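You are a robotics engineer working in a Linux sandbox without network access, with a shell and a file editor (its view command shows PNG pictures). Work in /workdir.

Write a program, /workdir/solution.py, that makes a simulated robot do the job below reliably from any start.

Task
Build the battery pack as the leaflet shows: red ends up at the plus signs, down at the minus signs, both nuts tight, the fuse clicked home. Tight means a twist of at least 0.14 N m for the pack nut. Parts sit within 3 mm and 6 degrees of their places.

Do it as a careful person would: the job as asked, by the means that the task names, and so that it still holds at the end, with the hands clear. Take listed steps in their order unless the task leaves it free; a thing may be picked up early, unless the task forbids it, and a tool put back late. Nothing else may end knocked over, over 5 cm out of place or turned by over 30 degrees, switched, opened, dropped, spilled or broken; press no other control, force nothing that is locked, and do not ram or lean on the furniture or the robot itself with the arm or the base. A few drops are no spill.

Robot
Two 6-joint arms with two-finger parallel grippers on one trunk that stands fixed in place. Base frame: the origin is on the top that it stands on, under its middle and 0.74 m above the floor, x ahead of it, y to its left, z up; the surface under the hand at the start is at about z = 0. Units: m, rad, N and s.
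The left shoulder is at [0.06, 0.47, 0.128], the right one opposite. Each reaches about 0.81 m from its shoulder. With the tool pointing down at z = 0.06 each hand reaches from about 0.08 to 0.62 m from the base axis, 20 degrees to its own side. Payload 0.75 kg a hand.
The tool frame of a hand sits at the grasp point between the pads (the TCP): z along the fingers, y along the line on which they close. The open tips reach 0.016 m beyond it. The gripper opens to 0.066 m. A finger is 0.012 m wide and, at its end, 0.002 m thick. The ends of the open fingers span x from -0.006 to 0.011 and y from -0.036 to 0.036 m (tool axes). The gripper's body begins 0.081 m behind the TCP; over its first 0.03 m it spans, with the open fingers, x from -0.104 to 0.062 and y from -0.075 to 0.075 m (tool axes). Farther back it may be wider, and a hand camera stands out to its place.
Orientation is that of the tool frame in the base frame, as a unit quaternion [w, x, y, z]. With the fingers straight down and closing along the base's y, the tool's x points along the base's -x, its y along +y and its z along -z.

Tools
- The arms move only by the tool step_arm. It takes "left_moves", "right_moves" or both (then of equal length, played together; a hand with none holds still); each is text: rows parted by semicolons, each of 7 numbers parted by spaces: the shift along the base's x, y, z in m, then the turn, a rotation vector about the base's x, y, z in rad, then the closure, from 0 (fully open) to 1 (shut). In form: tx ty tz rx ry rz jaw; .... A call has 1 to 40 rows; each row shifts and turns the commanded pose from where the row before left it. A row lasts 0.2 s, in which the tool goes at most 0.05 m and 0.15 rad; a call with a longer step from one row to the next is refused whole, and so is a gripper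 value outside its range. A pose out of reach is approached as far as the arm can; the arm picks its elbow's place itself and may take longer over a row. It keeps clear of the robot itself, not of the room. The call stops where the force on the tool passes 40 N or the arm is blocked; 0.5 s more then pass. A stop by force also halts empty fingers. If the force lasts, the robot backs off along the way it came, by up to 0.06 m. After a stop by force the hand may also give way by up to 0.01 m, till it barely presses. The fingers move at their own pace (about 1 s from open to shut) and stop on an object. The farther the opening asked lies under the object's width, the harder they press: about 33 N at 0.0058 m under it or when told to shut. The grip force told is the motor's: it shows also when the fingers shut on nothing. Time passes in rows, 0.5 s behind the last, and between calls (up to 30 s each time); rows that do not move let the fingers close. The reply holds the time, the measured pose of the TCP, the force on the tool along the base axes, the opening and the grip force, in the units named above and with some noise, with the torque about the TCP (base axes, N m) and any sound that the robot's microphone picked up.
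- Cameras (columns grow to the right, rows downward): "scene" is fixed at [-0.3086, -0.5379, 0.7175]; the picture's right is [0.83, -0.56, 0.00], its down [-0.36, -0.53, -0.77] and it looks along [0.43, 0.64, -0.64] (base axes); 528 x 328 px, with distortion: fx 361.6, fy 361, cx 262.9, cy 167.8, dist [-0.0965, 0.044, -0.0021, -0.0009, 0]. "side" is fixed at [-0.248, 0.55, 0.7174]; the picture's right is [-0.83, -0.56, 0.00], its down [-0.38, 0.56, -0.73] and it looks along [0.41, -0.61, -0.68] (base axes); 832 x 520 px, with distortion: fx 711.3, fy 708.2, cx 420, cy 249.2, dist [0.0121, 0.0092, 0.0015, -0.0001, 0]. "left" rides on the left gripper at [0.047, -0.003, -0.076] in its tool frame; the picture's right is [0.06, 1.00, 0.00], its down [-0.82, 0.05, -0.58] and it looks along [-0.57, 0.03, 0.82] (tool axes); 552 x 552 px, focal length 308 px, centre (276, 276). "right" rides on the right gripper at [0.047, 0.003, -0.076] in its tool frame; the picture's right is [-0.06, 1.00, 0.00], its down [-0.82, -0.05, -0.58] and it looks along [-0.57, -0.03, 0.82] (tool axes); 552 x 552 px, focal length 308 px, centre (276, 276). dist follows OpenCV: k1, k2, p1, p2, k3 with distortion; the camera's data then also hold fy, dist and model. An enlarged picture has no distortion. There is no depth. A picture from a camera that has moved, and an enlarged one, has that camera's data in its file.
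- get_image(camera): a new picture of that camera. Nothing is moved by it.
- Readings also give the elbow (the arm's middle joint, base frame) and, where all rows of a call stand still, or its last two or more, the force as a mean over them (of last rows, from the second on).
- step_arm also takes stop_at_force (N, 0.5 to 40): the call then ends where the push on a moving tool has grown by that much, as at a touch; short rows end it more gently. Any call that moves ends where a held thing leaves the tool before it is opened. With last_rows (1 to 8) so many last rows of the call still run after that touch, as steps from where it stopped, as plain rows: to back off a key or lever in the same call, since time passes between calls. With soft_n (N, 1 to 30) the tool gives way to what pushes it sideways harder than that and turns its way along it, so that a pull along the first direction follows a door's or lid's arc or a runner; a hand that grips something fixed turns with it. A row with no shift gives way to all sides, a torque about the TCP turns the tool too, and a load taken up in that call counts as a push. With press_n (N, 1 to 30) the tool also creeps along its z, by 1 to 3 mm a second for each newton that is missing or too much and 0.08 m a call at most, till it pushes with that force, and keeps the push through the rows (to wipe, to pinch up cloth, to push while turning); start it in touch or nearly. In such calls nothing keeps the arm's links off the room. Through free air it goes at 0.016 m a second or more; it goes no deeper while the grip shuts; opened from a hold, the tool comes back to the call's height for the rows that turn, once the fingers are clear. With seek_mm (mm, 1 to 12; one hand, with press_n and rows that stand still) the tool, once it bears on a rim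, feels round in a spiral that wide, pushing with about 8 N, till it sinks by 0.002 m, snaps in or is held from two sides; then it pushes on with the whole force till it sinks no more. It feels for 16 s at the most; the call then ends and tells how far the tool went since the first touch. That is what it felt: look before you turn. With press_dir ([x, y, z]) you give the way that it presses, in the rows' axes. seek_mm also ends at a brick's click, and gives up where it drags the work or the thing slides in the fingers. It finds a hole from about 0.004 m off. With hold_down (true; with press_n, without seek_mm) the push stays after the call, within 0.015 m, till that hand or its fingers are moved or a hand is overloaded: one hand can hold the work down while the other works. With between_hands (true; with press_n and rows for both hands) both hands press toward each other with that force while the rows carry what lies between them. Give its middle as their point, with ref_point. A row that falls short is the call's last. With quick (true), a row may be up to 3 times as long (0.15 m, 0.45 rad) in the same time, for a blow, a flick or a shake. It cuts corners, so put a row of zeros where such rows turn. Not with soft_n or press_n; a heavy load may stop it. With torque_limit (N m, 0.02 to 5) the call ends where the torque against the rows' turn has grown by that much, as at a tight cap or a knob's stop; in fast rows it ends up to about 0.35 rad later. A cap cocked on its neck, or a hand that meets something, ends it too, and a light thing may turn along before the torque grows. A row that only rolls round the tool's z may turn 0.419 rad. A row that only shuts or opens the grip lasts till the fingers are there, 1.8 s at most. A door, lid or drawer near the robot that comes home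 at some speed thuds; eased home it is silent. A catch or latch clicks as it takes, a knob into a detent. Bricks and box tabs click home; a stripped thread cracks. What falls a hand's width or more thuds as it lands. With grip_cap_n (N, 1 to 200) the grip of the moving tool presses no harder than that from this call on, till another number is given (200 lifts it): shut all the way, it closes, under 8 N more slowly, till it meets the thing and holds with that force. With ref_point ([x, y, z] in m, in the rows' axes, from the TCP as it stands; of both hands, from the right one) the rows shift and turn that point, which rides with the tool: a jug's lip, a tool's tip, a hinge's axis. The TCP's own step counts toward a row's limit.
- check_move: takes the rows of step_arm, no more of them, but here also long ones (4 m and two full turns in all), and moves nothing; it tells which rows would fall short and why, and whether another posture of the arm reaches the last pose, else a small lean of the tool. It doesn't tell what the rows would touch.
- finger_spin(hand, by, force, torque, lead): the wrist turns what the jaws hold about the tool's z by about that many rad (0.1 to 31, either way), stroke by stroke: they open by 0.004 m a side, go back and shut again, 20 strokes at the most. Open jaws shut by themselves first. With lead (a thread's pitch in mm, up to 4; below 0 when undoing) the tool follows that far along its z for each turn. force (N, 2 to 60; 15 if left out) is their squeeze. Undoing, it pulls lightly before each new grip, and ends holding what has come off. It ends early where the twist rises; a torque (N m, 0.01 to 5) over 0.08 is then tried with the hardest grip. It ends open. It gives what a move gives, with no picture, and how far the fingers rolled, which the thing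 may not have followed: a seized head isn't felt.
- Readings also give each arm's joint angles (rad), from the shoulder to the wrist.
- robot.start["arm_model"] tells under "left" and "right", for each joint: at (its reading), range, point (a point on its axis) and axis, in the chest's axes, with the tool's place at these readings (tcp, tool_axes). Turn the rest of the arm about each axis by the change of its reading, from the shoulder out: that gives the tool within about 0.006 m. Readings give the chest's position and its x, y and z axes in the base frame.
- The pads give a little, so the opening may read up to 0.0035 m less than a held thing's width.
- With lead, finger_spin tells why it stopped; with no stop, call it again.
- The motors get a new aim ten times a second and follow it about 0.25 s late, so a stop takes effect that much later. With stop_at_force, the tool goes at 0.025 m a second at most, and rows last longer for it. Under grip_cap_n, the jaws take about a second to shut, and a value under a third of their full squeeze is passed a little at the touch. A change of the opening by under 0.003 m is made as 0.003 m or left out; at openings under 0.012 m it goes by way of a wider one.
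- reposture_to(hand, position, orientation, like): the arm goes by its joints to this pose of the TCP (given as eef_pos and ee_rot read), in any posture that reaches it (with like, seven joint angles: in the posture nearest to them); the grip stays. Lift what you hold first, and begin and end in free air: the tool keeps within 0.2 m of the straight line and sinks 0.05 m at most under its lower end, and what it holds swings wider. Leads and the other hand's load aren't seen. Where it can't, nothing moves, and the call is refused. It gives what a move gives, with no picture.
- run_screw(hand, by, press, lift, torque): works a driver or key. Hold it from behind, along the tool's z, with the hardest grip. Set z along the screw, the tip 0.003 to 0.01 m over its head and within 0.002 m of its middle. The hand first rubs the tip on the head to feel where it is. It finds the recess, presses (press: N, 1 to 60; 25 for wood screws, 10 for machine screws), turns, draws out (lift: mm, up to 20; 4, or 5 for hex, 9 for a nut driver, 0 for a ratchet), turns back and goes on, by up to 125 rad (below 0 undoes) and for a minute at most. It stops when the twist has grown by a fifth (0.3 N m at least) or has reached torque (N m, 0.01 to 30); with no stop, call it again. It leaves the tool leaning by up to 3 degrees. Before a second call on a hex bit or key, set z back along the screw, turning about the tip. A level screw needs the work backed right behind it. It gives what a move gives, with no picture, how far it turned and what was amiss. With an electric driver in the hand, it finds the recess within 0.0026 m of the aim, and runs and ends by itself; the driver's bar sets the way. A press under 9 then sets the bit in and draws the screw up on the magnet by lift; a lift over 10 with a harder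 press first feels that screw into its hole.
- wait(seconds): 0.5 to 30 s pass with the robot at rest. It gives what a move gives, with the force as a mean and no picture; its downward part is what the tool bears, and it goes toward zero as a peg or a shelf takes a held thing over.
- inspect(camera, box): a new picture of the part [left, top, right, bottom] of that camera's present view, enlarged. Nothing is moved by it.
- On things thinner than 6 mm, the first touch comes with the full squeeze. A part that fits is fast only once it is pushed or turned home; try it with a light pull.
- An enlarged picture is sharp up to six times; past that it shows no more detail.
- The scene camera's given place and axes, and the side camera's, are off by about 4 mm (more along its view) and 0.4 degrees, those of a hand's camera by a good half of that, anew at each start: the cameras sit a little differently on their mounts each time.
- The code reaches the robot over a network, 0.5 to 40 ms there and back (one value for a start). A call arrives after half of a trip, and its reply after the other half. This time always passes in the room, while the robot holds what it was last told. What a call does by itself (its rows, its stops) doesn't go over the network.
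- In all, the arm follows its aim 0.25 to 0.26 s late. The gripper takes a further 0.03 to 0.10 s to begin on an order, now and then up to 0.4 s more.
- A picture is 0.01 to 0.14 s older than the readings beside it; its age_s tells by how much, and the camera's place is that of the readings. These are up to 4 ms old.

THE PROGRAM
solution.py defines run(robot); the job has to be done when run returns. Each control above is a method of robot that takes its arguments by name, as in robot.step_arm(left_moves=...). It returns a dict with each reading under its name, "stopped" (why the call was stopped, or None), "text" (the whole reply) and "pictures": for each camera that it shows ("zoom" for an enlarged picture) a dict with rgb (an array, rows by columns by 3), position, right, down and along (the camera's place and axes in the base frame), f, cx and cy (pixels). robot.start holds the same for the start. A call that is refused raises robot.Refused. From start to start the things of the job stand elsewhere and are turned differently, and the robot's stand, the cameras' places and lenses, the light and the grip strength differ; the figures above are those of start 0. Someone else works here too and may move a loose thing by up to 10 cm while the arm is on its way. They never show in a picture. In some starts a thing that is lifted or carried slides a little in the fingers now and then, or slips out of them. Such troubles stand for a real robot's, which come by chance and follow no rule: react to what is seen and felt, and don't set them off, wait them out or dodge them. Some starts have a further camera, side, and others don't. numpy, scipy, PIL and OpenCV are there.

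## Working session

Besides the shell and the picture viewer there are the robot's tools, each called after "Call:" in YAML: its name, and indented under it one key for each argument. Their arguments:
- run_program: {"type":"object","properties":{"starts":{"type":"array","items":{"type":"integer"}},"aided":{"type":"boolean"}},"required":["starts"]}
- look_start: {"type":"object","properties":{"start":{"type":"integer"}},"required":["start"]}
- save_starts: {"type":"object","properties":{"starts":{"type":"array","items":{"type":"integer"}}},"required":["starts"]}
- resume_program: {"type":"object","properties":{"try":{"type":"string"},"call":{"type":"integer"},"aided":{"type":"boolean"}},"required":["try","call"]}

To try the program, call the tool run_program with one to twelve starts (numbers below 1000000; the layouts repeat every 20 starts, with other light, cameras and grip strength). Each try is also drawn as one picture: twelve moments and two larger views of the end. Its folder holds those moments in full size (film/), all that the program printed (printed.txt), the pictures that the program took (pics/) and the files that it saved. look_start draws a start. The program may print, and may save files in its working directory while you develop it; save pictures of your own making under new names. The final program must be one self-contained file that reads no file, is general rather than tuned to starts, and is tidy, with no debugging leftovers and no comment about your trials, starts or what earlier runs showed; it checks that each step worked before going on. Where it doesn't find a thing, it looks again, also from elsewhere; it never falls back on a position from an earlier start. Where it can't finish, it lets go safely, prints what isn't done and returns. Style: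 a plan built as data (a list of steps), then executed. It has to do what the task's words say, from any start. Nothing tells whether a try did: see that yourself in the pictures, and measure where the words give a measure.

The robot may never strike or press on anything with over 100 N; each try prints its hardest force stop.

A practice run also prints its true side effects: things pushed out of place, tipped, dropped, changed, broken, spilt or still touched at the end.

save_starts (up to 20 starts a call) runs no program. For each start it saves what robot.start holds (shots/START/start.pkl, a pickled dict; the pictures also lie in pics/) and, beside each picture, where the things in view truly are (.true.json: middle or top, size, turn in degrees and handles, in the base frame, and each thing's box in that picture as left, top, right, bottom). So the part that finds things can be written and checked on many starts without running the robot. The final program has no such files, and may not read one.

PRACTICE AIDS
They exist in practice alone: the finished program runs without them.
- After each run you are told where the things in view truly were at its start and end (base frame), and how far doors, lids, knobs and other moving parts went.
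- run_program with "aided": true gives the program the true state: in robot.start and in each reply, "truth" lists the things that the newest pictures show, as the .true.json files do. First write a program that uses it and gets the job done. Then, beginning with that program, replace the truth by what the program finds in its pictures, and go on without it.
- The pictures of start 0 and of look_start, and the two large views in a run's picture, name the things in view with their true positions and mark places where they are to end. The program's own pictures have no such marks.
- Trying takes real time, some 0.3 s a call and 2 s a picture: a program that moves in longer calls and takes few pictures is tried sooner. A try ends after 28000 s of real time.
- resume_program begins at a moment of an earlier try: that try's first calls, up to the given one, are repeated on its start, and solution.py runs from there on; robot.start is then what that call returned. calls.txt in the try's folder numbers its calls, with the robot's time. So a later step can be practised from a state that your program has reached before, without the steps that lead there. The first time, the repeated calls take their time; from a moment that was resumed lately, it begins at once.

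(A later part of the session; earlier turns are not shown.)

```bash
cd /workdir/dev; cat src/i_hands.py
```

```text
# ---------------------------------------------------------------- picking up, handing over and setting down

OVER_POSTS = 0.108
# Where a part is tried, from the place that is seen, while it does not go in (tool axes).
PROBES = np.array([(0, 0, 0), (0, 0, 0), (0.9, 0, 0), (-0.9, 0, 0), (0, 0.9, 0), (0, -0.9, 0)]) * MM


class Seat:
    """Where a part goes in the holder's frame (mm).

    It slides in by depth and may be let go by one of drops above its place; it is aimed to within aim, at the
    posts where it has any to go over. Seen within leeway of its height, it sits.
    """

    def __init__(self, kind, position, matrix=np.eye(3), depth=0.0, drops=(0,), aim=0.4, posts=(), leeway=3.0):
        self.kind, self.pose, self.aim, self.leeway = kind, pose(np.array(position) * MM, matrix), aim, leeway * MM
        self.depth, self.drops = depth * MM, [drop * MM for drop in drops]
        self.guide = Shape(*(piece for x, y in posts for piece in post_end(x, y, 82))) if posts else None


class Handler(Traveller):
    """The robot as it takes hold of things and brings them to their seats."""

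    def released(self, grasp):
        return float(np.clip(grasp.width + 0.005, 0.02, OPENING))

    def placements(self, arm, thing, grasp, grip, seat):
        """The ways to seat a thing that is held like this: (cost, turn about the seat's axis, drop), the best first."""
        ways = []
        for turn in thing.kind.turns:
            tool = level(self.holder.pose) @ seat.pose @ turn @ inv(grip)
            qs = [arm.chain.solve(raised(tool, rise)) for rise in (0, seat.depth + 0.03)] if tool[2, 2] < -0.85 else [None]
            if any(q is None for q in qs):
                continue
            for drop in seat.drops:
                room = self.room(arm, raised(tool, drop), self.released(grasp), [thing])
                if room > -0.001:
                    cost = arm.chain.strain(qs[1]) + 0.2 * abs(qs[1][5]) + drop / 0.004 + max(0.0, 1 - room / 0.002)
                    ways.append((cost + self.whim(), turn, drop))
                    break
        return sorted(ways, key=lambda way: way[0])

    def picks(self, things):
        """The ways to pick up one of these things: (cost, thing, arm, grasp), the best first."""
        ways = []
        for thing, arm in itertools.product(things, self.arms):
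            for grasp in thing.kind.grasps:
                tool = thing.pose @ grasp.pose
                qs = [arm.chain.solve(backed(tool, back)) for back in (0, STAND_OFF)] if tool[2, 2] < -0.7 else [None]
                if any(q is None for q in qs):
                    continue
                room = min(self.room(arm, backed(tool, back), grasp.opening, [thing]) for back in (0, 0.02))
                if room > -0.0015:
                    cost = grasp.cost + arm.chain.strain(qs[1]) + 0.2 * abs(qs[1][5]) + 2 * max(0.0, 1 - room / 0.003)
                    ways.append((cost + 2 * (1 + tool[2, 2]) + self.whim(), thing, arm, grasp))
        return sorted(ways, key=lambda way: way[0])

    def meetings(self, giver, thing, grip, seat):
        """The ways to pass a thing to the other hand for seating: (cost, giver's tool, taker's grasp), the best first."""
        taker, ways = self.other(giver), []
        at_seat = self.holder.pose @ seat.pose
        grasps = [grasp for grasp in thing.kind.grasps if (at_seat @ grasp.pose)[2, 2] < -0.97]
        for grasp in grasps[::max(1, len(grasps) // 8)]:
            apart = apply(grip @ grasp.pose, Hand.at(grasp.opening).skin)
            if Hand.at(grasp.opening).shape.distance(apart).min() < 0.0005:
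                continue
            for x, z, heading, pitch, roll in itertools.product((0.13, 0.19, 0.25), (0.17, 0.21), (-90, -65, -115),
                                                                (90, 60, 45), range(0, 360, 45)):
                tool = looking(taker, (x, 0.02, z), heading, pitch) @ flat(0, 0, 0, roll * DEG)
                offered = tool @ inv(grasp.pose) @ inv(grip)
                mine = giver.chain.solve(offered)
                theirs = None if mine is None else taker.chain.solve(backed(tool, STAND_OFF / 2))
                if theirs is not None:
                    cost = giver.chain.strain(mine) + taker.chain.strain(theirs) + 5 * z + grasp.cost \
                        + 0.12 * np.sum(np.abs(np.r_[mine[[3, 5]], theirs[[3, 5]]]))
                    ways.append((cost + self.whim(), offered, grasp, tool))
        for cost, offered, grasp, tool in sorted(ways, key=lambda way: way[0])[:200]:
            if all(arm.chain.solve(backed(T, back)) is not None
                   and self.room(arm, backed(T, back), grasp.opening, [thing]) > TRAVEL_ROOM
                   for arm, T in ((giver, offered), (taker, tool)) for back in (0, STAND_OFF)) \
                    and self.placements(taker, thing, grasp, inv(grasp.pose), seat):
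                yield cost, offered, grasp

    def move_in(self, arm, thing, grasp):
        """From its stand-off, look at a thing and bring the open fingers round it."""
        for _ in range(3):
            before = thing.pose
            self.sight(arm, thing, spread=(5, 5, 5, 3, 3, 3) if self.other(arm).load is thing else None)
            if norm(gap_between(before @ grasp.pose, thing.pose @ grasp.pose)[:3]) < 0.006:
                break
            self.straight(arm, backed(thing.pose @ grasp.pose, STAND_OFF))
        goal = thing.pose @ grasp.pose
        tips, slack = (0, 0, TIP), within((1, 1, 1.2), (1, 1, 1.5))
        self.straight(arm, backed(goal, grasp.depth + 0.006))
        self.settle(arm, backed(goal, grasp.depth + 0.005), tips, 1.3 * slack, 3)
        self.straight(arm, backed(goal, 0.002), SLOW, free=False)
        for _ in range(3):
            if norm(self.steer(arm, goal, tips, slack, free=False) / slack) < 1.6:
                break

    def close_on(self, arm, thing, grasp):
        self.move_in(arm, thing, grasp)
        self.set_jaw(arm, 0)
        trace("  closed on", str(thing), arm.side, arm.width, gap_between(arm.tool, thing.pose @ grasp.pose) * np.repeat([1e3, 57.3], 3))  #dev
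        if not self.holds(arm, grasp):
            self.set_jaw(arm, grasp.opening)
            self.straight(arm, backed(arm.tool, STAND_OFF))
            thing.sure = self.other(arm).load is thing
            raise Trouble(f"the fingers missed the {thing}")
        arm.load, arm.grasp, arm.grip = thing, grasp, inv(arm.tool) @ thing.pose
        arm.grip[1, 3] = inv(grasp.pose)[1, 3]

    def holds(self, arm, grasp):
        return -0.004 < arm.width - grasp.width < 0.002

    def let_go(self, arm, opening):
        arm.load = None
        self.set_jaw(arm, opening)

    def pick(self, thing, arm, grasp):
        trace("pick", str(thing), arm.side, thing.pose[:3, 3] / MM, "yaw", yaw_of(thing.pose @ grasp.pose) / DEG)  #dev
        self.travel(arm, backed(thing.pose @ grasp.pose, STAND_OFF), grasp.opening)
        self.close_on(arm, thing, grasp)
        self.straight(arm, raised(arm.tool, 0.03))

    def hand_over(self, giver, seat):
        taker, thing = self.other(giver), giver.load
        _, offered, grasp = next(self.meetings(giver, thing, giver.grip, seat), (None, None, None))
        if grasp is None:
            raise Trouble(f"the {thing} cannot be handed over")
        trace("hand over", offered[:3, 3] / MM, offered[:3, 2], giver.chain.solve(offered) / DEG, taker.chain.solve(offered @ giver.grip @ grasp.pose) / DEG)  #dev
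        self.travel(giver, offered)
        self.travel(taker, backed(thing.pose @ grasp.pose, STAND_OFF), grasp.opening, make_way=False)
        self.close_on(taker, thing, grasp)
        self.let_go(giver, giver.grasp.opening)
        self.straight(giver, backed(giver.tool, STAND_OFF))
        return taker

    def fetch(self, seat):
        """Get a part for a seat into a hand that can put it there."""
        arm = next((arm for arm in self.arms if arm.load), None)
        if arm is None:
            if not self.scene.found(seat.kind):
                self.survey(seat.kind)
            if not seat.kind.round and self.scene.found(seat.kind):
                self.uncover(self.scene.found(seat.kind)[0])
            picks = self.picks(self.scene.found(seat.kind))
            picks.sort(key=lambda way: way[0] + 10 * norm((way[1].pose - self.holder.pose)[:2, 3]))
            tried = {}
            for way in picks:
                _, thing, arm, grasp = way
                key = (arm, round((seat.pose @ grasp.pose)[2, 2], 1), None if thing.kind.round else grasp)
                if key not in tried:
                    tried[key] = way, bool(self.placements(arm, thing, grasp, inv(grasp.pose), seat))
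            direct = (way for way, seats in tried.values() if seats)
            passed = (way for way in picks[:6] if any(self.meetings(way[2], way[1], inv(way[3].pose), seat)))
            _, thing, arm, grasp = next(itertools.chain(direct, passed), (None,) * 4)
            if thing is None:
                raise Trouble(f"no {seat.kind.name} can be picked up")
            self.pick(thing, arm, grasp)
        if not self.placements(arm, arm.load, arm.grasp, arm.grip, seat):
            arm = self.hand_over(arm, seat)
        return arm

    def set_down(self, arm, T):
        """Put the load down at a pose on the table."""
        thing, tool = arm.load, T @ inv(arm.grip)
        self.travel(arm, raised(tool, 0.02))
        lowest = apply(tool, Hand.at(arm.grasp.opening).skin)[:, 2].min()
        self.straight(arm, raised(tool, max(-0.001, 0.004 - lowest)), SLOW, free=False)
        self.let_go(arm, arm.grasp.opening)
        thing.pose = T
        self.straight(arm, backed(arm.tool, STAND_OFF + 0.01))
        self.sight(arm, thing)

    def put_aside(self, arm):
        """Put the load down on the bare table, at the nearest place with room all round."""
        thing, ways = arm.load, []
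        rest = max((rests[0] for rests in thing.kind.rests), key=lambda T: T[2, :3] @ thing.pose[2, :3])
        upright = swing(thing.pose[:3, :3] @ rest[2, :3], EZ) @ thing.pose[:3, :3]
        height = -(thing.shape.corners @ upright[2]).min()
        for x, y, turn in itertools.product(np.arange(0, 0.45, 0.02), np.arange(-0.38, 0.39, 0.02), range(-90, 91, 30)):
            T = pose((x, y, height), about_z(turn * DEG) @ upright)
            ways.append((norm(T[:2, 3] - thing.pose[:2, 3]) + abs(turn) / 3000, T))
        ground = thing.kind.skin[::5]
        for _, T in sorted(ways, key=lambda way: way[0]):
            points, tool = apply(T, ground) * (1, 1, 0) + (0, 0, 0.008), T @ inv(arm.grip)
            if self.scene.distance(points, [thing], floor=False).min() < 0.015 or norm(T[:2, 3] - self.holder.pose[:2, 3]) < 0.15:
                continue
            qs = [arm.chain.solve(raised(tool, rise)) for rise in (0, 0.06)]
            if all(q is not None and arm.chain.strain(q) < 0.3 for q in qs) \
                    and self.room(arm, raised(tool, 0.004), arm.grasp.opening, [thing]) > 0:
                trace("aside", str(thing), T[:3, 3] / MM)  #dev
                return self.set_down(arm, T)
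        raise Trouble(f"there is no room to put down the {thing}")

    def uncover(self, thing):
        """Put aside whatever lies on a thing."""
        lifted = np.vstack([apply(raised(thing.pose, rise), thing.kind.skin) for rise in (0.006, 0.012, 0.02)])
        for other in [other for kind in LOOSE for other in self.scene.found(kind) if other is not thing]:
            if other.shape.distance(apply(inv(other.pose), lifted)).min() < -0.0005 and other.corners[:, 2].max() > thing.corners[:, 2].max():
                for _, _, arm, grasp in self.picks([other])[:1]:
                    self.pick(other, arm, grasp)
                    self.sight_load(arm)
                    self.put_aside(arm)

    def clear_over(self, arm, tool):
        """A tool pose raised so far that the load passes over the holder's posts."""
        return raised(tool, OVER_POSTS - apply(tool @ arm.grip, arm.load.shape.corners)[:, 2].min())

    def lookouts(self, arm, seat, over):
        """Tool poses on either side of a place over a seat, from which the holder shows past the load."""
        thing, holder = arm.load, self.holder
        for side in sorted((1, -1), key=lambda side: -side * over[:2, 1] @ (arm.tool - over)[:2, 3]):
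            ways = []
            for x, y in itertools.product((0, 0.025, -0.025, -0.05), (0.015, 0.03, 0.045, 0.07, 0.1)):
                tool = shifted(over, unit(over[:3, 0] * (1, 1, 0)) * x + unit(over[:3, 1] * (1, 1, 0)) * side * y)
                if arm.chain.solve(tool) is not None and self.room(arm, tool, arm.width, load=(thing, arm.grip)) > TRAVEL_ROOM:
                    view = arm.outlook(tool, [(thing.shape, tool @ arm.grip), (holder.shape, holder.pose)])
                    edges = [len(view.outline(shape, holder.pose)[0]) for shape in (holder.shape, seat.guide) if shape]
                    slant = norm((view.camera - holder.pose @ seat.pose)[:2, 3])
                    ways.append((np.sum(np.log1p(edges)) - 6 * (norm((x, y)) + slant) + 0.3 * self.dice.random(), tool))
            if ways:
                yield max(ways, key=lambda way: way[0])[1]

    def sight_seat(self, arm, seat):
        """Measure the holder, and then the posts that a part has to go over; tells the holder's pose to aim by."""
        holder = self.holder
        self.sight(arm, holder)
        if not seat.guide:
            return holder.pose
        view = self.view(arm, apply(holder.pose, seat.guide.corners)).behind(self.scene.cover(holder))
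        found = refine(view, seat.guide, [holder.pose], 0.002, (1, 1, 0.1, 0.05, 0.05, 0.3 if seat.kind.wide else 0.05))
        trace("  guide", found.share, found.count, six_of(inv(holder.pose) @ found.pose) * np.repeat([1e3, 57.3], 3))  #dev
        keep("guide", view, [(seat.guide, found.pose)])  #dev
        return found.pose if found.merit > SEEN else holder.pose

    def line_up(self, arm, seat):
        """From either side of its seat, measure the holder and the grip; tells the seated tool pose and the drop."""
        _, turn, _ = self.seatings(arm, seat)[0]
        over, base = self.clear_over(arm, self.holder.pose @ seat.pose @ turn @ inv(arm.grip)), None
        for tool in list(self.lookouts(arm, seat, over)) or [over]:
            self.travel(arm, tool)
            self.sight_load(arm)
            seen = self.sight_seat(arm, seat)
            if base is not None: trace("  views differ", (gap_between(base @ seat.pose, seen @ seat.pose)) * np.repeat([1e3, 57.3], 3))  #dev
            base = seen if base is None or norm(gap_between(base, seen)[:3]) > 0.005 else between(base, seen, 0.5)
        _, turn, drop = min(self.seatings(arm, seat), key=lambda way: way[0] + 5 * norm(rotvec((way[1] @ inv(turn))[:3, :3])))
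        return base @ seat.pose @ turn @ inv(arm.grip), drop

    def seatings(self, arm, seat):
        ways = self.placements(arm, arm.load, arm.grasp, arm.grip, seat)
        if not ways:
            raise Trouble(f"the {arm.load} sits badly in the fingers")
        return ways

    def enter(self, arm, goal, seat):
        """Come down to where the load begins to slide in, and a little into its seat; tells if it went in."""
        seated, rim = goal @ arm.grip, raised(goal, seat.depth)
        lead = apply(inv(goal), np.r_[seated[:2, 3], apply(seated, arm.load.shape.corners)[:, 2].min()])
        slack = within((seat.aim, seat.aim, 1.5), (0.6, 0.6, 0.4 if arm.load.kind.wide else 1.5))
        self.straight(arm, self.clear_over(arm, goal))
        self.straight(arm, raised(rim, 0.012))
        for height in (0.008, 0.005):
            self.steer(arm, raised(rim, height), lead, slack)
        self.settle(arm, raised(rim, 0.0035), lead, slack, 8)
        trace("  over", gap_between(arm.tool @ pose(lead), raised(rim, 0.0035) @ pose(lead)) * np.repeat([1e3, 57.3], 3))  #dev
        self.steer(arm, raised(rim, -0.002), lead, slack, free=False)
        way = min(0.008, seat.depth - seat.drops[0] + 0.001)
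        if way > 0.003:
            self.straight(arm, raised(pose(np.r_[arm.tool[:2, 3], rim[2, 3]], arm.tool[:3, :3]), -way), SLOW, free=False)
        trace("  entered", gap_between(arm.tool @ pose(lead), raised(rim, -way) @ pose(lead)) * np.repeat([1e3, 57.3], 3))  #dev
        return arm.tool[2, 3] < rim[2, 3] - way / 2

    def slide_in(self, seat):
        """Bring a part, slide it into its seat, let go and see that it sits."""
        if self.mishaps and self.is_in(seat):
            return
        arm = self.fetch(seat)
        thing = arm.load
        for aside in PROBES:
            goal, drop = self.line_up(arm, seat)
            goal, was = goal @ pose(aside), arm.grip
            if self.enter(arm, goal, seat):
                self.straight(arm, raised(goal, drop), SLOW, free=False)
                trace("  down", drop, gap_between(arm.tool, raised(goal, drop)) * np.repeat([1e3, 57.3], 3))  #dev
                self.sight_load(arm)
                trace("  held at", six_of(inv(goal @ was) @ thing.pose) * np.repeat([1e3, 57.3], 3))  #dev
                if thing.pose[2, 3] < (goal @ was)[2, 3] + (seat.depth + 2 * drop) / 3 and angle_between(thing.pose[:3, 2], (goal @ was)[:3, 2]) < 5 * DEG:
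                    break
            keep("stuck", self.view(arm), [])  #dev
            self.straight(arm, self.clear_over(arm, arm.tool))
        else:
            raise Trouble(f"the {thing} does not go in")
        self.leave(arm, seat)

    def leave(self, arm, seat):
        """Let go of a part in its seat and see that it sits."""
        thing = arm.load
        self.let_go(arm, self.released(arm.grasp))
        self.straight(arm, raised(arm.tool, seat.depth + 0.025))
        self.set_jaw(arm, OPENING)
        thing.pose = self.holder.pose @ seat.pose
        view = self.view(arm, np.vstack([self.holder.corners, thing.corners]))
        self.sight(arm, self.holder, view)
        if not self.sits(arm, thing, seat, view):
            raise Trouble(f"the {thing} does not sit")

    def sits(self, arm, thing, seat, view):
        """Tells if a picture shows a part in its seat; from then on it counts as a piece of the holder."""
        target = self.holder.pose @ seat.pose
        thing.pose = target
        self.sight(arm, thing, view, spread=(2, 2, 8, 2, 2, 2))
        off = gap_between(target, thing.pose)
        trace("  seated", off * np.repeat([1e3, 57.3], 3))  #dev
        if norm(off[:2]) > 0.003 + 0.6 * abs(off[2]) or not -seat.leeway < off[2] < seat.drops[0] + seat.leeway \
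                or norm(off[3:5]) > 6 * DEG:
            return False
        self.holder.kind = self.holder.kind.joined(thing.kind, seat.pose)
        self.scene.things.remove(thing)
        return True

    def look_at_pack(self, arm):
        """Measure the holder from above."""
        above = [pose(self.holder.pose[:3, 3] + 0.17 * EZ, fingers_down(yaw * DEG)) for yaw in range(0, 360, 30)]
        ways = [(norm(q - arm.joints) + 3 * self.whim(), T) for T in above if (q := arm.chain.solve(T)) is not None]
        if not ways:
            raise Trouble("the holder is out of reach")
        self.travel(arm, min(ways, key=lambda way: way[0])[1], None if arm.load else OPENING)
        self.sight(arm, self.holder, reach=0.015)

    def is_in(self, seat):
        """After a mishap, see whether a part has got into its seat all the same."""
        if any(arm.load for arm in self.arms):
            return False
        place, things = (self.holder.pose @ seat.pose)[:3, 3], self.scene.all(seat.kind)
        arm = self.left if place[1] > 0 else self.right
        thing = min(things, key=lambda one: one.sure and norm(one.pose[:3, 3] - place))
        self.look_at_pack(arm)
        last, doubtful = (thing.pose, thing.sure), thing.sure and norm(thing.pose[:3, 3] - place) > 0.02
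        with contextlib.suppress(Trouble):
            if self.sits(arm, thing, seat, self.view(arm, self.holder.corners)):
                for other in things if doubtful else ():
                    other.sure = False
                return True
        thing.pose, thing.sure = last
        return False

    def fitted(self, seat):
        """The part in a seat, as a thing by itself."""
        thing = Thing(seat.kind)
        thing.pose = self.holder.pose @ seat.pose
        return thing
```

Call:
run_program:
  starts: [3,4,2,8,11,12,13,14,16,17,18,19]
  aided: true

```text
start 3: the program ran to its end; ended at 1737 s after 1025 calls; force stops 0; side effects: none; picture: runs/027_start3/film.png
truly, at the start (base frame, m): cell holder middle [0.188, -0.011, 0.047], turned 102.0 degrees; pack cell middle [0.126, 0.254, 0.037], turned -4.0 degrees; pack cell middle [0.271, 0.181, 0.037], turned -79.0 degrees; pack cell middle [0.188, 0.244, 0.037], turned -100.0 degrees; pack cell middle [0.232, 0.15, 0.037], turned -26.0 degrees; pack cell middle [0.175, 0.301, 0.033], turned -100.0 degrees; pack cell middle [0.28, 0.252, 0.033], turned 106.0 degrees; contact plate middle [0.25, -0.19, 0.009], turned -90.0 degrees; protection board middle [0.153, -0.157, 0.021], turned -15.0 degrees; blade fuse middle [0.118, -0.24, 0.014], turned -90.0 degrees; pack nut middle [0.106, -0.113, 0.011], turned -166.0 degrees; pack nut middle [0.132, -0.172, 0.011], turned 73.0 degrees; battery pack leaflet middle [0.426, -0.009, 0.133], turned -86.0 degrees; lid tray middle [0.19, -0.19, 0.008], turned -90.0 degrees; cell tray middle [0.198, 0.208, 0.009], turned -75.0 degrees
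truly, at the end (base frame, m): cell holder middle [0.18, 0.034, 0.047], turned 116.0 degrees; pack cell middle [0.191, 0.04, 0.041], turned -73.0 degrees; pack cell middle [0.18, 0.008, 0.041], turned 84.0 degrees; pack cell middle [0.159, 0.051, 0.041], turned 102.0 degrees; pack cell middle [0.169, 0.029, 0.041], turned -59.0 degrees; pack cell middle [0.18, 0.062, 0.041], turned -52.0 degrees; pack cell middle [0.202, 0.018, 0.041], turned 41.0 degrees; contact plate middle [0.181, 0.034, 0.074], turned -63.0 degrees; protection board middle [0.181, 0.034, 0.085], turned 116.0 degrees; blade fuse middle [0.118, -0.239, 0.014], turned -90.0 degrees; pack nut middle [0.203, -0.012, 0.089], turned -70.0 degrees; pack nut middle [0.157, 0.081, 0.089], turned 126.0 degrees; cell tray middle [0.198, 0.208, 0.009], turned -75.0 degrees; lid tray middle [0.19, -0.189, 0.008], turned -90.0 degrees; battery pack leaflet middle [0.426, -0.009, 0.133], turned -86.0 degrees
Trouble while trying to calibrate the arms: the pictures of the holder disagree.
Trouble while trying to put in a cell: the cell slipped out of the fingers.
Trouble while trying to put in a cell: the cell does not go in.
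Trouble while trying to run a nut down: the nut is not where it was.
Trouble while trying to run a nut down: no way is clear for the left hand.
Trouble while trying to run a nut down: no way is clear for the left hand.
Trouble while trying to run a nut down: no way is clear for the left hand.
Trouble while trying to run a nut down: no way is clear for the left hand.
Trouble while trying to run a nut down: no way is clear for the left hand.
Trouble while trying to run a nut down: no way is clear for the right hand.
Not done: run a nut down; tighten the second nut; tighten the first nut; push in the fuse; take the hands away.

start 4: the program ran to its end; ended at 1017 s after 542 calls; force stops 0; side effects: none; picture: runs/027_start4/film.png
truly, at the start (base frame, m): cell holder middle [0.257, 0.055, 0.047], turned 136.0 degrees; pack cell middle [0.288, 0.347, 0.033], turned -153.0 degrees; pack cell middle [0.239, 0.216, 0.037], turned -123.0 degrees; pack cell middle [0.181, 0.192, 0.037], turned 159.0 degrees; pack cell middle [0.316, 0.288, 0.037], turned -51.0 degrees; pack cell middle [0.303, 0.232, 0.037], turned -77.0 degrees; pack cell middle [0.246, 0.157, 0.033], turned -131.0 degrees; contact plate middle [0.294, -0.154, 0.009], turned -94.0 degrees; protection board middle [0.218, -0.09, 0.018], turned -28.0 degrees; blade fuse middle [0.159, -0.195, 0.014], turned -94.0 degrees; pack nut middle [0.124, -0.041, 0.007], turned 53.0 degrees; pack nut middle [0.146, -0.141, 0.011], turned -117.0 degrees; lid tray middle [0.234, -0.15, 0.008], turned -94.0 degrees; battery pack leaflet middle [0.481, 0.142, 0.133], turned -92.0 degrees; cell tray middle [0.246, 0.253, 0.009], turned -95.0 degrees
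truly, at the end (base frame, m): cell holder middle [0.26, 0.033, 0.047], turned 151.0 degrees; pack cell middle [0.245, 0.056, 0.041], turned -108.0 degrees; pack cell middle [0.233, 0.035, 0.041], turned -26.0 degrees; pack cell middle [0.275, 0.011, 0.041], turned 50.0 degrees; pack cell middle [0.287, 0.032, 0.041], turned -95.0 degrees; pack cell middle [0.266, 0.044, 0.041], turned 139.0 degrees; pack cell middle [0.254, 0.023, 0.041], turned -162.0 degrees; contact plate middle [0.261, 0.034, 0.074], turned 151.0 degrees; protection board middle [0.261, 0.033, 0.085], turned 150.0 degrees; blade fuse middle [0.159, -0.195, 0.014], turned -94.0 degrees; pack nut middle [0.306, 0.008, 0.089], turned -82.0 degrees; pack nut middle [0.215, 0.059, 0.089], turned -103.0 degrees; cell tray middle [0.246, 0.253, 0.009], turned -95.0 degrees; lid tray middle [0.234, -0.15, 0.008], turned -94.0 degrees; battery pack leaflet middle [0.481, 0.142, 0.133], turned -92.0 degrees
Trouble while trying to run a nut down: the nut is not where it was.
Trouble while trying to run a nut down: no way is clear for the left hand.
Trouble while trying to run a nut down: no way is clear for the left hand.
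Trouble while trying to run a nut down: no way is clear for the left hand.
Trouble while trying to run a nut down: no way is clear for the left hand.
Trouble while trying to run a nut down: no way is clear for the right hand.
Trouble while trying to run a nut down: no way is clear for the right hand.
Not done: run a nut down; tighten the second nut; tighten the first nut; push in the fuse; take the hands away.

start 2: the program ran to its end; ended at 1059 s after 623 calls; force stops 0; side effects: none; picture: runs/027_start2/film.png
truly, at the start (base frame, m): cell holder middle [0.198, -0.002, 0.047], turned 127.0 degrees; pack cell middle [0.103, 0.239, 0.037], turned 16.0 degrees; pack cell middle [0.176, 0.278, 0.037], turned 32.0 degrees; pack cell middle [0.133, 0.278, 0.037], turned -139.0 degrees; pack cell middle [0.201, 0.11, 0.033], turned -128.0 degrees; pack cell middle [0.102, 0.179, 0.037], turned -79.0 degrees; pack cell middle [0.224, 0.145, 0.037], turned 25.0 degrees; contact plate middle [0.25, -0.19, 0.009], turned -90.0 degrees; protection board middle [0.205, -0.284, 0.013], turned 110.0 degrees; blade fuse middle [0.118, -0.24, 0.014], turned -90.0 degrees; pack nut middle [0.16, -0.14, 0.011], turned 171.0 degrees; pack nut middle [0.118, -0.185, 0.011], turned -90.0 degrees; battery pack leaflet middle [0.427, 0.024, 0.133], turned -93.0 degrees; lid tray middle [0.19, -0.19, 0.008], turned -90.0 degrees; cell tray middle [0.17, 0.205, 0.009], turned -90.0 degrees
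truly, at the end (base frame, m): cell holder middle [0.203, 0.011, 0.047], turned 132.0 degrees; pack cell middle [0.212, 0.019, 0.041], turned -95.0 degrees; pack cell middle [0.228, 0.001, 0.041], turned -3.0 degrees; pack cell middle [0.196, 0.037, 0.041], turned -68.0 degrees; pack cell middle [0.194, 0.003, 0.041], turned -133.0 degrees; pack cell middle [0.178, 0.021, 0.041], turned 60.0 degrees; pack cell middle [0.21, -0.015, 0.041], turned -43.0 degrees; contact plate middle [0.203, 0.011, 0.074], turned -49.0 degrees; protection board middle [0.204, 0.011, 0.085], turned 131.0 degrees; blade fuse middle [0.211, 0.016, 0.094], turned -48.0 degrees; pack nut middle [0.169, 0.05, 0.089], turned -29.0 degrees; pack nut middle [0.238, -0.028, 0.089], turned 46.0 degrees; cell tray middle [0.17, 0.206, 0.009], turned -90.0 degrees; lid tray middle [0.19, -0.19, 0.008], turned -90.0 degrees; battery pack leaflet middle [0.427, 0.024, 0.133], turned -93.0 degrees
The pack is built.

start 8: the program ran to its end; ended at 1156 s after 649 calls; force stops 0; side effects: none; picture: runs/027_start8/film.png
truly, at the start (base frame, m): cell holder middle [0.155, -0.018, 0.047], turned -6.0 degrees; pack cell middle [0.187, 0.138, 0.037], turned 140.0 degrees; pack cell middle [0.115, 0.197, 0.037], turned -171.0 degrees; pack cell middle [0.176, 0.197, 0.037], turned 49.0 degrees; pack cell middle [0.212, 0.251, 0.037], turned -85.0 degrees; pack cell middle [0.238, 0.164, 0.037], turned -123.0 degrees; pack cell middle [0.125, 0.265, 0.037], turned -42.0 degrees; contact plate middle [0.25, -0.191, 0.009], turned -75.0 degrees; protection board middle [0.245, -0.18, 0.018], turned 17.0 degrees; blade fuse middle [0.135, -0.272, 0.014], turned -75.0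 degrees; pack nut middle [0.109, -0.171, 0.011], turned -75.0 degrees; pack nut middle [0.121, -0.219, 0.011], turned -75.0 degrees; battery pack leaflet middle [0.443, -0.023, 0.133], turned -93.0 degrees; cell tray middle [0.181, 0.198, 0.009], turned -85.0 degrees; lid tray middle [0.192, -0.206, 0.008], turned -75.0 degrees
truly, at the end (base frame, m): cell holder middle [0.153, -0.01, 0.047], turned -1.0 degrees; pack cell middle [0.154, 0.002, 0.041], turned 140.0 degrees; pack cell middle [0.153, -0.022, 0.041], turned 109.0 degrees; pack cell middle [0.178, 0.001, 0.041], turned -171.0 degrees; pack cell middle [0.129, -0.022, 0.041], turned 26.0 degrees; pack cell middle [0.13, 0.002, 0.041], turned 17.0 degrees; pack cell middle [0.177, -0.023, 0.041], turned -102.0 degrees; contact plate middle [0.153, -0.011, 0.074], turned 178.0 degrees; protection board middle [0.153, -0.011, 0.085], turned -2.0 degrees; blade fuse middle [0.153, -0.019, 0.094], turned 178.0 degrees; pack nut middle [0.101, -0.009, 0.089], turned 71.0 degrees; pack nut middle [0.205, -0.011, 0.089], turned -155.0 degrees; lid tray middle [0.192, -0.206, 0.008], turned -76.0 degrees; cell tray middle [0.181, 0.199, 0.009], turned -85.0 degrees; battery pack leaflet middle [0.443, -0.023, 0.133], turned -93.0 degrees
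Trouble while trying to calibrate the arms: the pictures of the holder disagree.
The pack is built.

start 11: the program ran to its end; ended at 1377 s after 746 calls; force stops 0; side effects: none; picture: runs/027_start11/film.png
truly, at the start (base frame, m): cell holder middle [0.292, -0.016, 0.047], turned 15.0 degrees; pack cell middle [0.381, 0.182, 0.033], turned -5.0 degrees; pack cell middle [0.306, 0.196, 0.037], turned 57.0 degrees; pack cell middle [0.255, 0.105, 0.037], turned -90.0 degrees; pack cell middle [0.223, 0.134, 0.037], turned 95.0 degrees; pack cell middle [0.247, 0.177, 0.037], turned -27.0 degrees; pack cell middle [0.345, 0.227, 0.037], turned -95.0 degrees; contact plate middle [0.341, -0.252, 0.009], turned 90.0 degrees; protection board middle [0.199, -0.157, 0.018], turned -177.0 degrees; blade fuse middle [0.215, -0.276, 0.014], turned -93.0 degrees; pack nut middle [0.219, -0.17, 0.012], turned -93.0 degrees; pack nut middle [0.197, -0.228, 0.011], turned 14.0 degrees; lid tray middle [0.289, -0.23, 0.008], turned -93.0 degrees; cell tray middle [0.29, 0.155, 0.009], turned -90.0 degrees; battery pack leaflet middle [0.527, -0.021, 0.133], turned -92.0 degrees
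truly, at the end (base frame, m): cell holder middle [0.246, 0.023, 0.051], turned 18.0 degrees; pack cell middle [0.227, 0.006, 0.044], turned 12.0 degrees; pack cell middle [0.25, 0.013, 0.044], turned 25.0 degrees; pack cell middle [0.243, 0.035, 0.048], turned -82.0 degrees; pack cell middle [0.22, 0.028, 0.048], turned 175.0 degrees; pack cell middle [0.265, 0.043, 0.048], turned -73.0 degrees; pack cell middle [0.273, 0.02, 0.044], turned -172.0 degrees; contact plate middle [0.248, 0.019, 0.078], turned 18.0 degrees; protection board middle [0.248, 0.017, 0.089], turned 18.0 degrees; blade fuse middle [0.214, -0.276, 0.014], turned -93.0 degrees; pack nut middle [0.22, -0.171, 0.011], turned -93.0 degrees; pack nut middle [0.199, 0.0, 0.092], turned 138.0 degrees; lid tray middle [0.289, -0.23, 0.008], turned -93.0 degrees; cell tray middle [0.29, 0.155, 0.009], turned -90.0 degrees
Trouble while trying to put on a nut: the nut does not go in.
Trouble while trying to run a nut down: the nut is not where it was.
Trouble while trying to run a nut down: no way is clear for the left hand.
Trouble while trying to run a nut down: no way is clear for the left hand.
Trouble while trying to run a nut down: no way is clear for the right hand.
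Trouble while trying to run a nut down: the holder or the leaflet is not seen.
Trouble while trying to run a nut down: no way is clear for the left hand.
Trouble while trying to run a nut down: no way is clear for the left hand.
Not done: run a nut down; put on a nut; run a nut down; tighten the second nut; tighten the first nut; push in the fuse; take the hands away.

start 12: the program ran to its end; ended at 1191 s after 663 calls; force stops 0; side effects: none; picture: runs/027_start12/film.png
truly, at the start (base frame, m): cell holder middle [0.251, 0.017, 0.047], turned 121.0 degrees; pack cell middle [0.233, 0.259, 0.037], turned 110.0 degrees; pack cell middle [0.281, 0.254, 0.037], turned -84.0 degrees; pack cell middle [0.292, 0.194, 0.037], turned -179.0 degrees; pack cell middle [0.395, 0.283, 0.033], turned -115.0 degrees; pack cell middle [0.379, 0.223, 0.033], turned 54.0 degrees; pack cell middle [0.316, 0.236, 0.037], turned 91.0 degrees; contact plate middle [0.349, -0.188, 0.009], turned -87.0 degrees; protection board middle [0.281, -0.134, 0.018], turned 142.0 degrees; blade fuse middle [0.22, -0.245, 0.014], turned -87.0 degrees; pack nut middle [0.195, -0.119, 0.011], turned 162.0 degrees; pack nut middle [0.217, -0.19, 0.011], turned -87.0 degrees; lid tray middle [0.289, -0.191, 0.008], turned -87.0 degrees; battery pack leaflet middle [0.546, 0.054, 0.133], turned -91.0 degrees; cell tray middle [0.29, 0.205, 0.009], turned -90.0 degrees
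truly, at the end (base frame, m): cell holder middle [0.247, 0.065, 0.047], turned 153.0 degrees; pack cell middle [0.252, 0.076, 0.041], turned -33.0 degrees; pack cell middle [0.22, 0.065, 0.041], turned -137.0 degrees; pack cell middle [0.241, 0.055, 0.041], turned 155.0 degrees; pack cell middle [0.231, 0.087, 0.041], turned 117.0 degrees; pack cell middle [0.274, 0.065, 0.041], turned 29.0 degrees; pack cell middle [0.263, 0.044, 0.041], turned 47.0 degrees; contact plate middle [0.247, 0.065, 0.074], turned -27.0 degrees; protection board middle [0.248, 0.065, 0.085], turned 153.0 degrees; blade fuse middle [0.22, -0.245, 0.014], turned -87.0 degrees; pack nut middle [0.2, 0.088, 0.089], turned 133.0 degrees; pack nut middle [0.293, 0.042, 0.089], turned 117.0 degrees; cell tray middle [0.29, 0.205, 0.009], turned -90.0 degrees; lid tray middle [0.289, -0.191, 0.008], turned -87.0 degrees
Trouble while trying to run a nut down: the nut is not where it was.
Trouble while trying to run a nut down: the right arm does not reach.
Trouble while trying to run a nut down: no way is clear for the left hand.
Trouble while trying to run a nut down: no way is clear for the left hand.
Trouble while trying to run a nut down: no way is clear for the left hand.
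Trouble while trying to run a nut down: no way is clear for the left hand.
Trouble while trying to run a nut down: no way is clear for the left hand.
Trouble while trying to run a nut down: no way is clear for the right hand.
Not done: run a nut down; tighten the second nut; tighten the first nut; push in the fuse; take the hands away.

start 13: the program ran to its end; ended at 731 s after 360 calls; force stops 0; side effects: none; picture: runs/027_start13/film.png
truly, at the start (base frame, m): cell holder middle [0.323, 0.061, 0.047], turned 8.0 degrees; pack cell middle [0.297, 0.317, 0.037], turned 113.0 degrees; pack cell middle [0.285, 0.27, 0.037], turned -51.0 degrees; pack cell middle [0.263, 0.204, 0.037], turned -92.0 degrees; pack cell middle [0.342, 0.324, 0.037], turned 137.0 degrees; pack cell middle [0.234, 0.297, 0.037], turned 120.0 degrees; pack cell middle [0.365, 0.193, 0.037], turned -40.0 degrees; contact plate middle [0.35, -0.141, 0.009], turned -91.0 degrees; protection board middle [0.299, -0.067, 0.016], turned -161.0 degrees; blade fuse middle [0.217, -0.189, 0.014], turned -91.0 degrees; pack nut middle [0.217, -0.06, 0.011], turned 105.0 degrees; pack nut middle [0.218, -0.134, 0.011], turned -91.0 degrees; lid tray middle [0.29, -0.14, 0.008], turned -91.0 degrees; battery pack leaflet middle [0.541, 0.09, 0.133], turned -87.0 degrees; cell tray middle [0.299, 0.253, 0.009], turned -92.0 degrees
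truly, at the end (base frame, m): cell holder middle [0.246, 0.017, 0.047], turned -23.0 degrees; pack cell middle [0.219, 0.015, 0.042], turned 77.0 degrees; pack cell middle [0.272, 0.019, 0.042], turned 180.0 degrees; pack cell middle [0.251, 0.028, 0.042], turned -117.0 degrees; pack cell middle [0.264, -0.004, 0.042], turned 10.0 degrees; pack cell middle [0.241, 0.006, 0.042], turned -54.0 degrees; pack cell middle [0.229, 0.037, 0.042], turned 42.0 degrees; contact plate middle [0.246, 0.017, 0.074], turned -23.0 degrees; protection board middle [0.298, -0.064, 0.016], turned -157.0 degrees; blade fuse middle [0.217, -0.189, 0.014], turned -91.0 degrees; pack nut middle [0.217, -0.06, 0.011], turned 105.0 degrees; pack nut middle [0.218, -0.134, 0.011], turned -91.0 degrees; cell tray middle [0.299, 0.253, 0.009], turned -92.0 degrees; lid tray middle [0.29, -0.14, 0.008], turned -91.0 degrees
Trouble while trying to put on the board: no board can be picked up.
Trouble while trying to put on the board: no board can be picked up.
Trouble while trying to put on the board: no board can be picked up.
Trouble while trying to put on the board: no board can be picked up.
Trouble while trying to put on the board: no board can be picked up.
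Trouble while trying to put on the board: no board can be picked up.
Trouble while trying to put on the board: no board can be picked up.
Not done: put on the board; put on a nut; run a nut down; put on a nut; run a nut down; tighten the second nut; tighten the first nut; push in the fuse; take the hands away.

start 14: the program ran to its end; ended at 741 s after 362 calls; force stops 0; side effects: none; picture: runs/027_start14/film.png
truly, at the start (base frame, m): cell holder middle [0.226, 0.084, 0.047], turned -127.0 degrees; pack cell middle [0.218, 0.351, 0.033], turned -41.0 degrees; pack cell middle [0.24, 0.235, 0.037], turned -42.0 degrees; pack cell middle [0.173, 0.207, 0.037], turned -171.0 degrees; pack cell middle [0.308, 0.193, 0.037], turned 132.0 degrees; pack cell middle [0.15, 0.298, 0.033], turned -31.0 degrees; pack cell middle [0.306, 0.238, 0.037], turned 25.0 degrees; contact plate middle [0.289, -0.128, 0.009], turned -100.0 degrees; protection board middle [0.161, -0.059, 0.016], turned -18.0 degrees; blade fuse middle [0.168, -0.19, 0.014], turned -90.0 degrees; pack nut middle [0.168, -0.085, 0.011], turned -90.0 degrees; pack nut middle [0.168, -0.135, 0.011], turned -90.0 degrees; lid tray middle [0.24, -0.14, 0.008], turned -90.0 degrees; battery pack leaflet middle [0.486, 0.184, 0.133], turned -89.0 degrees; cell tray middle [0.24, 0.255, 0.009], turned -90.0 degrees
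truly, at the end (base frame, m): cell holder middle [0.2, 0.029, 0.047], turned 173.0 degrees; pack cell middle [0.178, 0.044, 0.042], turned -132.0 degrees; pack cell middle [0.175, 0.021, 0.042], turned -85.0 degrees; pack cell middle [0.199, 0.018, 0.042], turned -164.0 degrees; pack cell middle [0.223, 0.015, 0.042], turned -124.0 degrees; pack cell middle [0.226, 0.039, 0.042], turned -21.0 degrees; pack cell middle [0.201, 0.041, 0.042], turned 55.0 degrees; contact plate middle [0.2, 0.029, 0.074], turned 173.0 degrees; protection board middle [0.161, -0.059, 0.016], turned -18.0 degrees; blade fuse middle [0.168, -0.19, 0.014], turned -90.0 degrees; pack nut middle [0.168, -0.085, 0.011], turned -90.0 degrees; pack nut middle [0.168, -0.135, 0.011], turned -90.0 degrees; cell tray middle [0.24, 0.255, 0.009], turned -90.0 degrees; lid tray middle [0.24, -0.14, 0.008], turned -90.0 degrees; battery pack leaflet middle [0.486, 0.184, 0.133], turned -89.0 degrees
Trouble while trying to put on the board: no board can be picked up.
Trouble while trying to put on the board: no board can be picked up.
Trouble while trying to put on the board: no board can be picked up.
Trouble while trying to put on the board: no board can be picked up.
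Trouble while trying to put on the board: no board can be picked up.
Trouble while trying to put on the board: no board can be picked up.
Trouble while trying to put on the board: no board can be picked up.
Not done: put on the board; put on a nut; run a nut down; put on a nut; run a nut down; tighten the second nut; tighten the first nut; push in the fuse; take the hands away.

start 16: the program ran to its end; ended at 1142 s after 653 calls; force stops 0; side effects: none; picture: runs/027_start16/film.png
truly, at the start (base frame, m): cell holder middle [0.238, -0.002, 0.047], turned 115.0 degrees; pack cell middle [0.149, 0.137, 0.033], turned 110.0 degrees; pack cell middle [0.264, 0.133, 0.037], turned -138.0 degrees; pack cell middle [0.224, 0.229, 0.037], turned -63.0 degrees; pack cell middle [0.275, 0.255, 0.037], turned -90.0 degrees; pack cell middle [0.261, 0.222, 0.037], turned -18.0 degrees; pack cell middle [0.365, 0.262, 0.009], turned -92.0 degrees; contact plate middle [0.3, -0.205, 0.009], turned -87.0 degrees; protection board middle [0.267, -0.243, 0.019], turned 109.0 degrees; blade fuse middle [0.171, -0.263, 0.014], turned -87.0 degrees; pack nut middle [0.165, -0.158, 0.011], turned -87.0 degrees; pack nut middle [0.201, -0.21, 0.011], turned -81.0 degrees; battery pack leaflet middle [0.495, 0.094, 0.133], turned -91.0 degrees; cell tray middle [0.24, 0.205, 0.009], turned -90.0 degrees; lid tray middle [0.24, -0.209, 0.008], turned -87.0 degrees
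truly, at the end (base frame, m): cell holder middle [0.227, 0.01, 0.047], turned 136.0 degrees; pack cell middle [0.236, -0.015, 0.041], turned -128.0 degrees; pack cell middle [0.218, 0.001, 0.041], turned -152.0 degrees; pack cell middle [0.201, 0.018, 0.041], turned 55.0 degrees; pack cell middle [0.252, 0.002, 0.041], turned -135.0 degrees; pack cell middle [0.235, 0.018, 0.041], turned -66.0 degrees; pack cell middle [0.218, 0.035, 0.041], turned 108.0 degrees; contact plate middle [0.227, 0.01, 0.074], turned -44.0 degrees; protection board middle [0.227, 0.01, 0.085], turned 136.0 degrees; blade fuse middle [0.234, 0.016, 0.094], turned -44.0 degrees; pack nut middle [0.189, 0.046, 0.089], turned -133.0 degrees; pack nut middle [0.264, -0.026, 0.089], turned 178.0 degrees; lid tray middle [0.24, -0.209, 0.008], turned -86.0 degrees; cell tray middle [0.24, 0.205, 0.009], turned -90.0 degrees; battery pack leaflet middle [0.495, 0.094, 0.133], turned -91.0 degrees
Trouble while trying to put on a nut: the nut is not where it was.
The pack is built.

start 17: the program ran to its end; ended at 1336 s after 795 calls; force stops 0; side effects: none; picture: runs/027_start17/film.png
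truly, at the start (base frame, m): cell holder middle [0.213, 0.014, 0.047], turned -18.0 degrees; pack cell middle [0.204, 0.228, 0.037], turned -179.0 degrees; pack cell middle [0.149, 0.292, 0.033], turned 0.0 degrees; pack cell middle [0.18, 0.14, 0.037], turned -162.0 degrees; pack cell middle [0.15, 0.187, 0.033], turned -116.0 degrees; pack cell middle [0.275, 0.205, 0.037], turned -90.0 degrees; pack cell middle [0.327, 0.112, 0.033], turned -164.0 degrees; contact plate middle [0.3, -0.19, 0.009], turned -90.0 degrees; protection board middle [0.258, -0.29, 0.012], turned 23.0 degrees; blade fuse middle [0.168, -0.24, 0.014], turned -90.0 degrees; pack nut middle [0.168, -0.135, 0.011], turned -90.0 degrees; pack nut middle [0.121, -0.189, 0.007], turned 50.0 degrees; battery pack leaflet middle [0.485, 0.097, 0.133], turned -87.0 degrees; cell tray middle [0.24, 0.205, 0.009], turned -90.0 degrees; lid tray middle [0.24, -0.19, 0.008], turned -90.0 degrees
truly, at the end (base frame, m): cell holder middle [0.231, 0.048, 0.047], turned -2.0 degrees; pack cell middle [0.206, 0.038, 0.041], turned -169.0 degrees; pack cell middle [0.254, 0.035, 0.042], turned 100.0 degrees; pack cell middle [0.231, 0.06, 0.042], turned -137.0 degrees; pack cell middle [0.255, 0.059, 0.042], turned -15.0 degrees; pack cell middle [0.23, 0.036, 0.042], turned 168.0 degrees; pack cell middle [0.207, 0.061, 0.041], turned 56.0 degrees; contact plate middle [0.231, 0.048, 0.074], turned -2.0 degrees; protection board middle [0.23, 0.048, 0.085], turned -2.0 degrees; blade fuse middle [0.168, -0.24, 0.014], turned -90.0 degrees; pack nut middle [0.179, 0.05, 0.089], turned -86.0 degrees; pack nut middle [0.121, -0.189, 0.007], turned 50.0 degrees; cell tray middle [0.24, 0.205, 0.009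], turned -90.0 degrees; lid tray middle [0.24, -0.19, 0.008], turned -90.0 degrees; battery pack leaflet middle [0.485, 0.097, 0.133], turned -87.0 degrees
Trouble while trying to put in a cell: the cell does not go in.
Trouble while trying to put in a cell: the cell does not go in.
Trouble while trying to run a nut down: the nut is not where it was.
Trouble while trying to run a nut down: no way is clear for the left hand.
Trouble while trying to run a nut down: no way is clear for the left hand.
Trouble while trying to run a nut down: no way is clear for the left hand.
Trouble while trying to run a nut down: no way is clear for the right hand.
Trouble while trying to run a nut down: no way is clear for the right hand.
Trouble while trying to run a nut down: no way is clear for the left hand.
Not done: run a nut down; put on a nut; run a nut down; tighten the second nut; tighten the first nut; push in the fuse; take the hands away.

start 18: the program ran to its end; ended at 1099 s after 456 calls; force stops 0; side effects: none; picture: runs/027_start18/film.png
truly, at the start (base frame, m): cell holder middle [0.222, 0.046, 0.047], turned 179.0 degrees; pack cell middle [0.187, 0.217, 0.037], turned 161.0 degrees; pack cell middle [0.266, 0.286, 0.037], turned -17.0 degrees; pack cell middle [0.234, 0.183, 0.037], turned -101.0 degrees; pack cell middle [0.329, 0.166, 0.033], turned -121.0 degrees; pack cell middle [0.195, 0.16, 0.033], turned 93.0 degrees; pack cell middle [0.275, 0.205, 0.037], turned -90.0 degrees; contact plate middle [0.3, -0.14, 0.009], turned -90.0 degrees; protection board middle [0.179, -0.113, 0.021], turned 36.0 degrees; blade fuse middle [0.168, -0.19, 0.014], turned -90.0 degrees; pack nut middle [0.168, -0.085, 0.011], turned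 -90.0 degrees; battery pack leaflet middle [0.482, 0.038, 0.133], turned -92.0 degrees; lid tray middle [0.24, -0.14, 0.008], turned -90.0 degrees; cell tray middle [0.24, 0.255, 0.009], turned -90.0 degrees
truly, at the end (base frame, m): cell holder middle [0.211, 0.03, 0.047], turned 165.0 degrees; pack cell middle [0.237, 0.036, 0.042], turned 159.0 degrees; pack cell middle [0.191, 0.048, 0.042], turned -118.0 degrees; pack cell middle [0.231, 0.013, 0.042], turned -20.0 degrees; pack cell middle [0.184, 0.025, 0.042], turned 167.0 degrees; pack cell middle [0.207, 0.019, 0.042], turned 77.0 degrees; pack cell middle [0.213, 0.042, 0.042], turned 165.0 degrees; contact plate middle [0.131, -0.282, 0.005], turned 160.0 degrees; protection board middle [0.179, -0.113, 0.021], turned 36.0 degrees; blade fuse middle [0.168, -0.19, 0.014], turned -90.0 degrees; pack nut middle [0.168, -0.085, 0.011], turned -90.0 degrees; cell tray middle [0.24, 0.256, 0.009], turned -90.0 degrees; lid tray middle [0.24, -0.14, 0.008], turned -90.0 degrees; battery pack leaflet middle [0.482, 0.038, 0.133], turned -92.0 degrees
Trouble while trying to put on the contact plate: the holder is not where it was.
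Trouble while trying to put on the contact plate: the holder is not where it was.
Trouble while trying to put on the contact plate: the holder is not where it was.
Trouble while trying to put on the contact plate: the holder is not where it was.
Trouble while trying to put on the contact plate: the holder or the leaflet is not seen.
Trouble while trying to put on the contact plate: the holder or the leaflet is not seen.
Trouble while trying to put on the contact plate: the holder or the leaflet is not seen.
Not done: put on the contact plate; put on the board; put on a nut; run a nut down; put on a nut; run a nut down; tighten the second nut; tighten the first nut; push in the fuse; take the hands away.

start 19: the program ran to its end; ended at 1609 s after 1010 calls; force stops 0; side effects: none; picture: runs/027_start19/film.png
truly, at the start (base frame, m): cell holder middle [0.251, -0.065, 0.047], turned 19.0 degrees; pack cell middle [0.18, 0.125, 0.037], turned 9.0 degrees; pack cell middle [0.181, 0.085, 0.037], turned -44.0 degrees; pack cell middle [0.244, 0.135, 0.037], turned -101.0 degrees; pack cell middle [0.311, 0.166, 0.037], turned 87.0 degrees; pack cell middle [0.243, 0.204, 0.037], turned -153.0 degrees; pack cell middle [0.238, 0.095, 0.037], turned -120.0 degrees; contact plate middle [0.3, -0.24, 0.009], turned -90.0 degrees; protection board middle [0.269, -0.292, 0.018], turned 76.0 degrees; blade fuse middle [0.168, -0.29, 0.014], turned -90.0 degrees; pack nut middle [0.192, -0.189, 0.011], turned 60.0 degrees; pack nut middle [0.202, -0.252, 0.011], turned 149.0 degrees; battery pack leaflet middle [0.491, 0.005, 0.133], turned -86.0 degrees; cell tray middle [0.244, 0.16, 0.009], turned -87.0 degrees; lid tray middle [0.24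, -0.24, 0.008], turned -90.0 degrees
truly, at the end (base frame, m): cell holder middle [0.262, -0.017, 0.047], turned 27.0 degrees; pack cell middle [0.268, -0.028, 0.041], turned -57.0 degrees; pack cell middle [0.236, -0.017, 0.041], turned -33.0 degrees; pack cell middle [0.279, 0.004, 0.041], turned 7.0 degrees; pack cell middle [0.247, -0.039, 0.041], turned 113.0 degrees; pack cell middle [0.29, -0.017, 0.041], turned 156.0 degrees; pack cell middle [0.257, -0.006, 0.041], turned -122.0 degrees; contact plate middle [0.263, -0.018, 0.074], turned -153.0 degrees; protection board middle [0.262, -0.018, 0.085], turned 27.0 degrees; blade fuse middle [0.266, -0.026, 0.094], turned -154.0 degrees; pack nut middle [0.216, -0.041, 0.089], turned -107.0 degrees; pack nut middle [0.309, 0.006, 0.089], turned 158.0 degrees; lid tray middle [0.24, -0.24, 0.008], turned -90.0 degrees; cell tray middle [0.244, 0.16, 0.009], turned -87.0 degrees
Trouble while trying to set the holder: the holder slipped out of the fingers.
Trouble while trying to tighten the second nut: the nut does not get tight.
Trouble while trying to tighten the second nut: the nut does not get tight.
The pack is built.
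```

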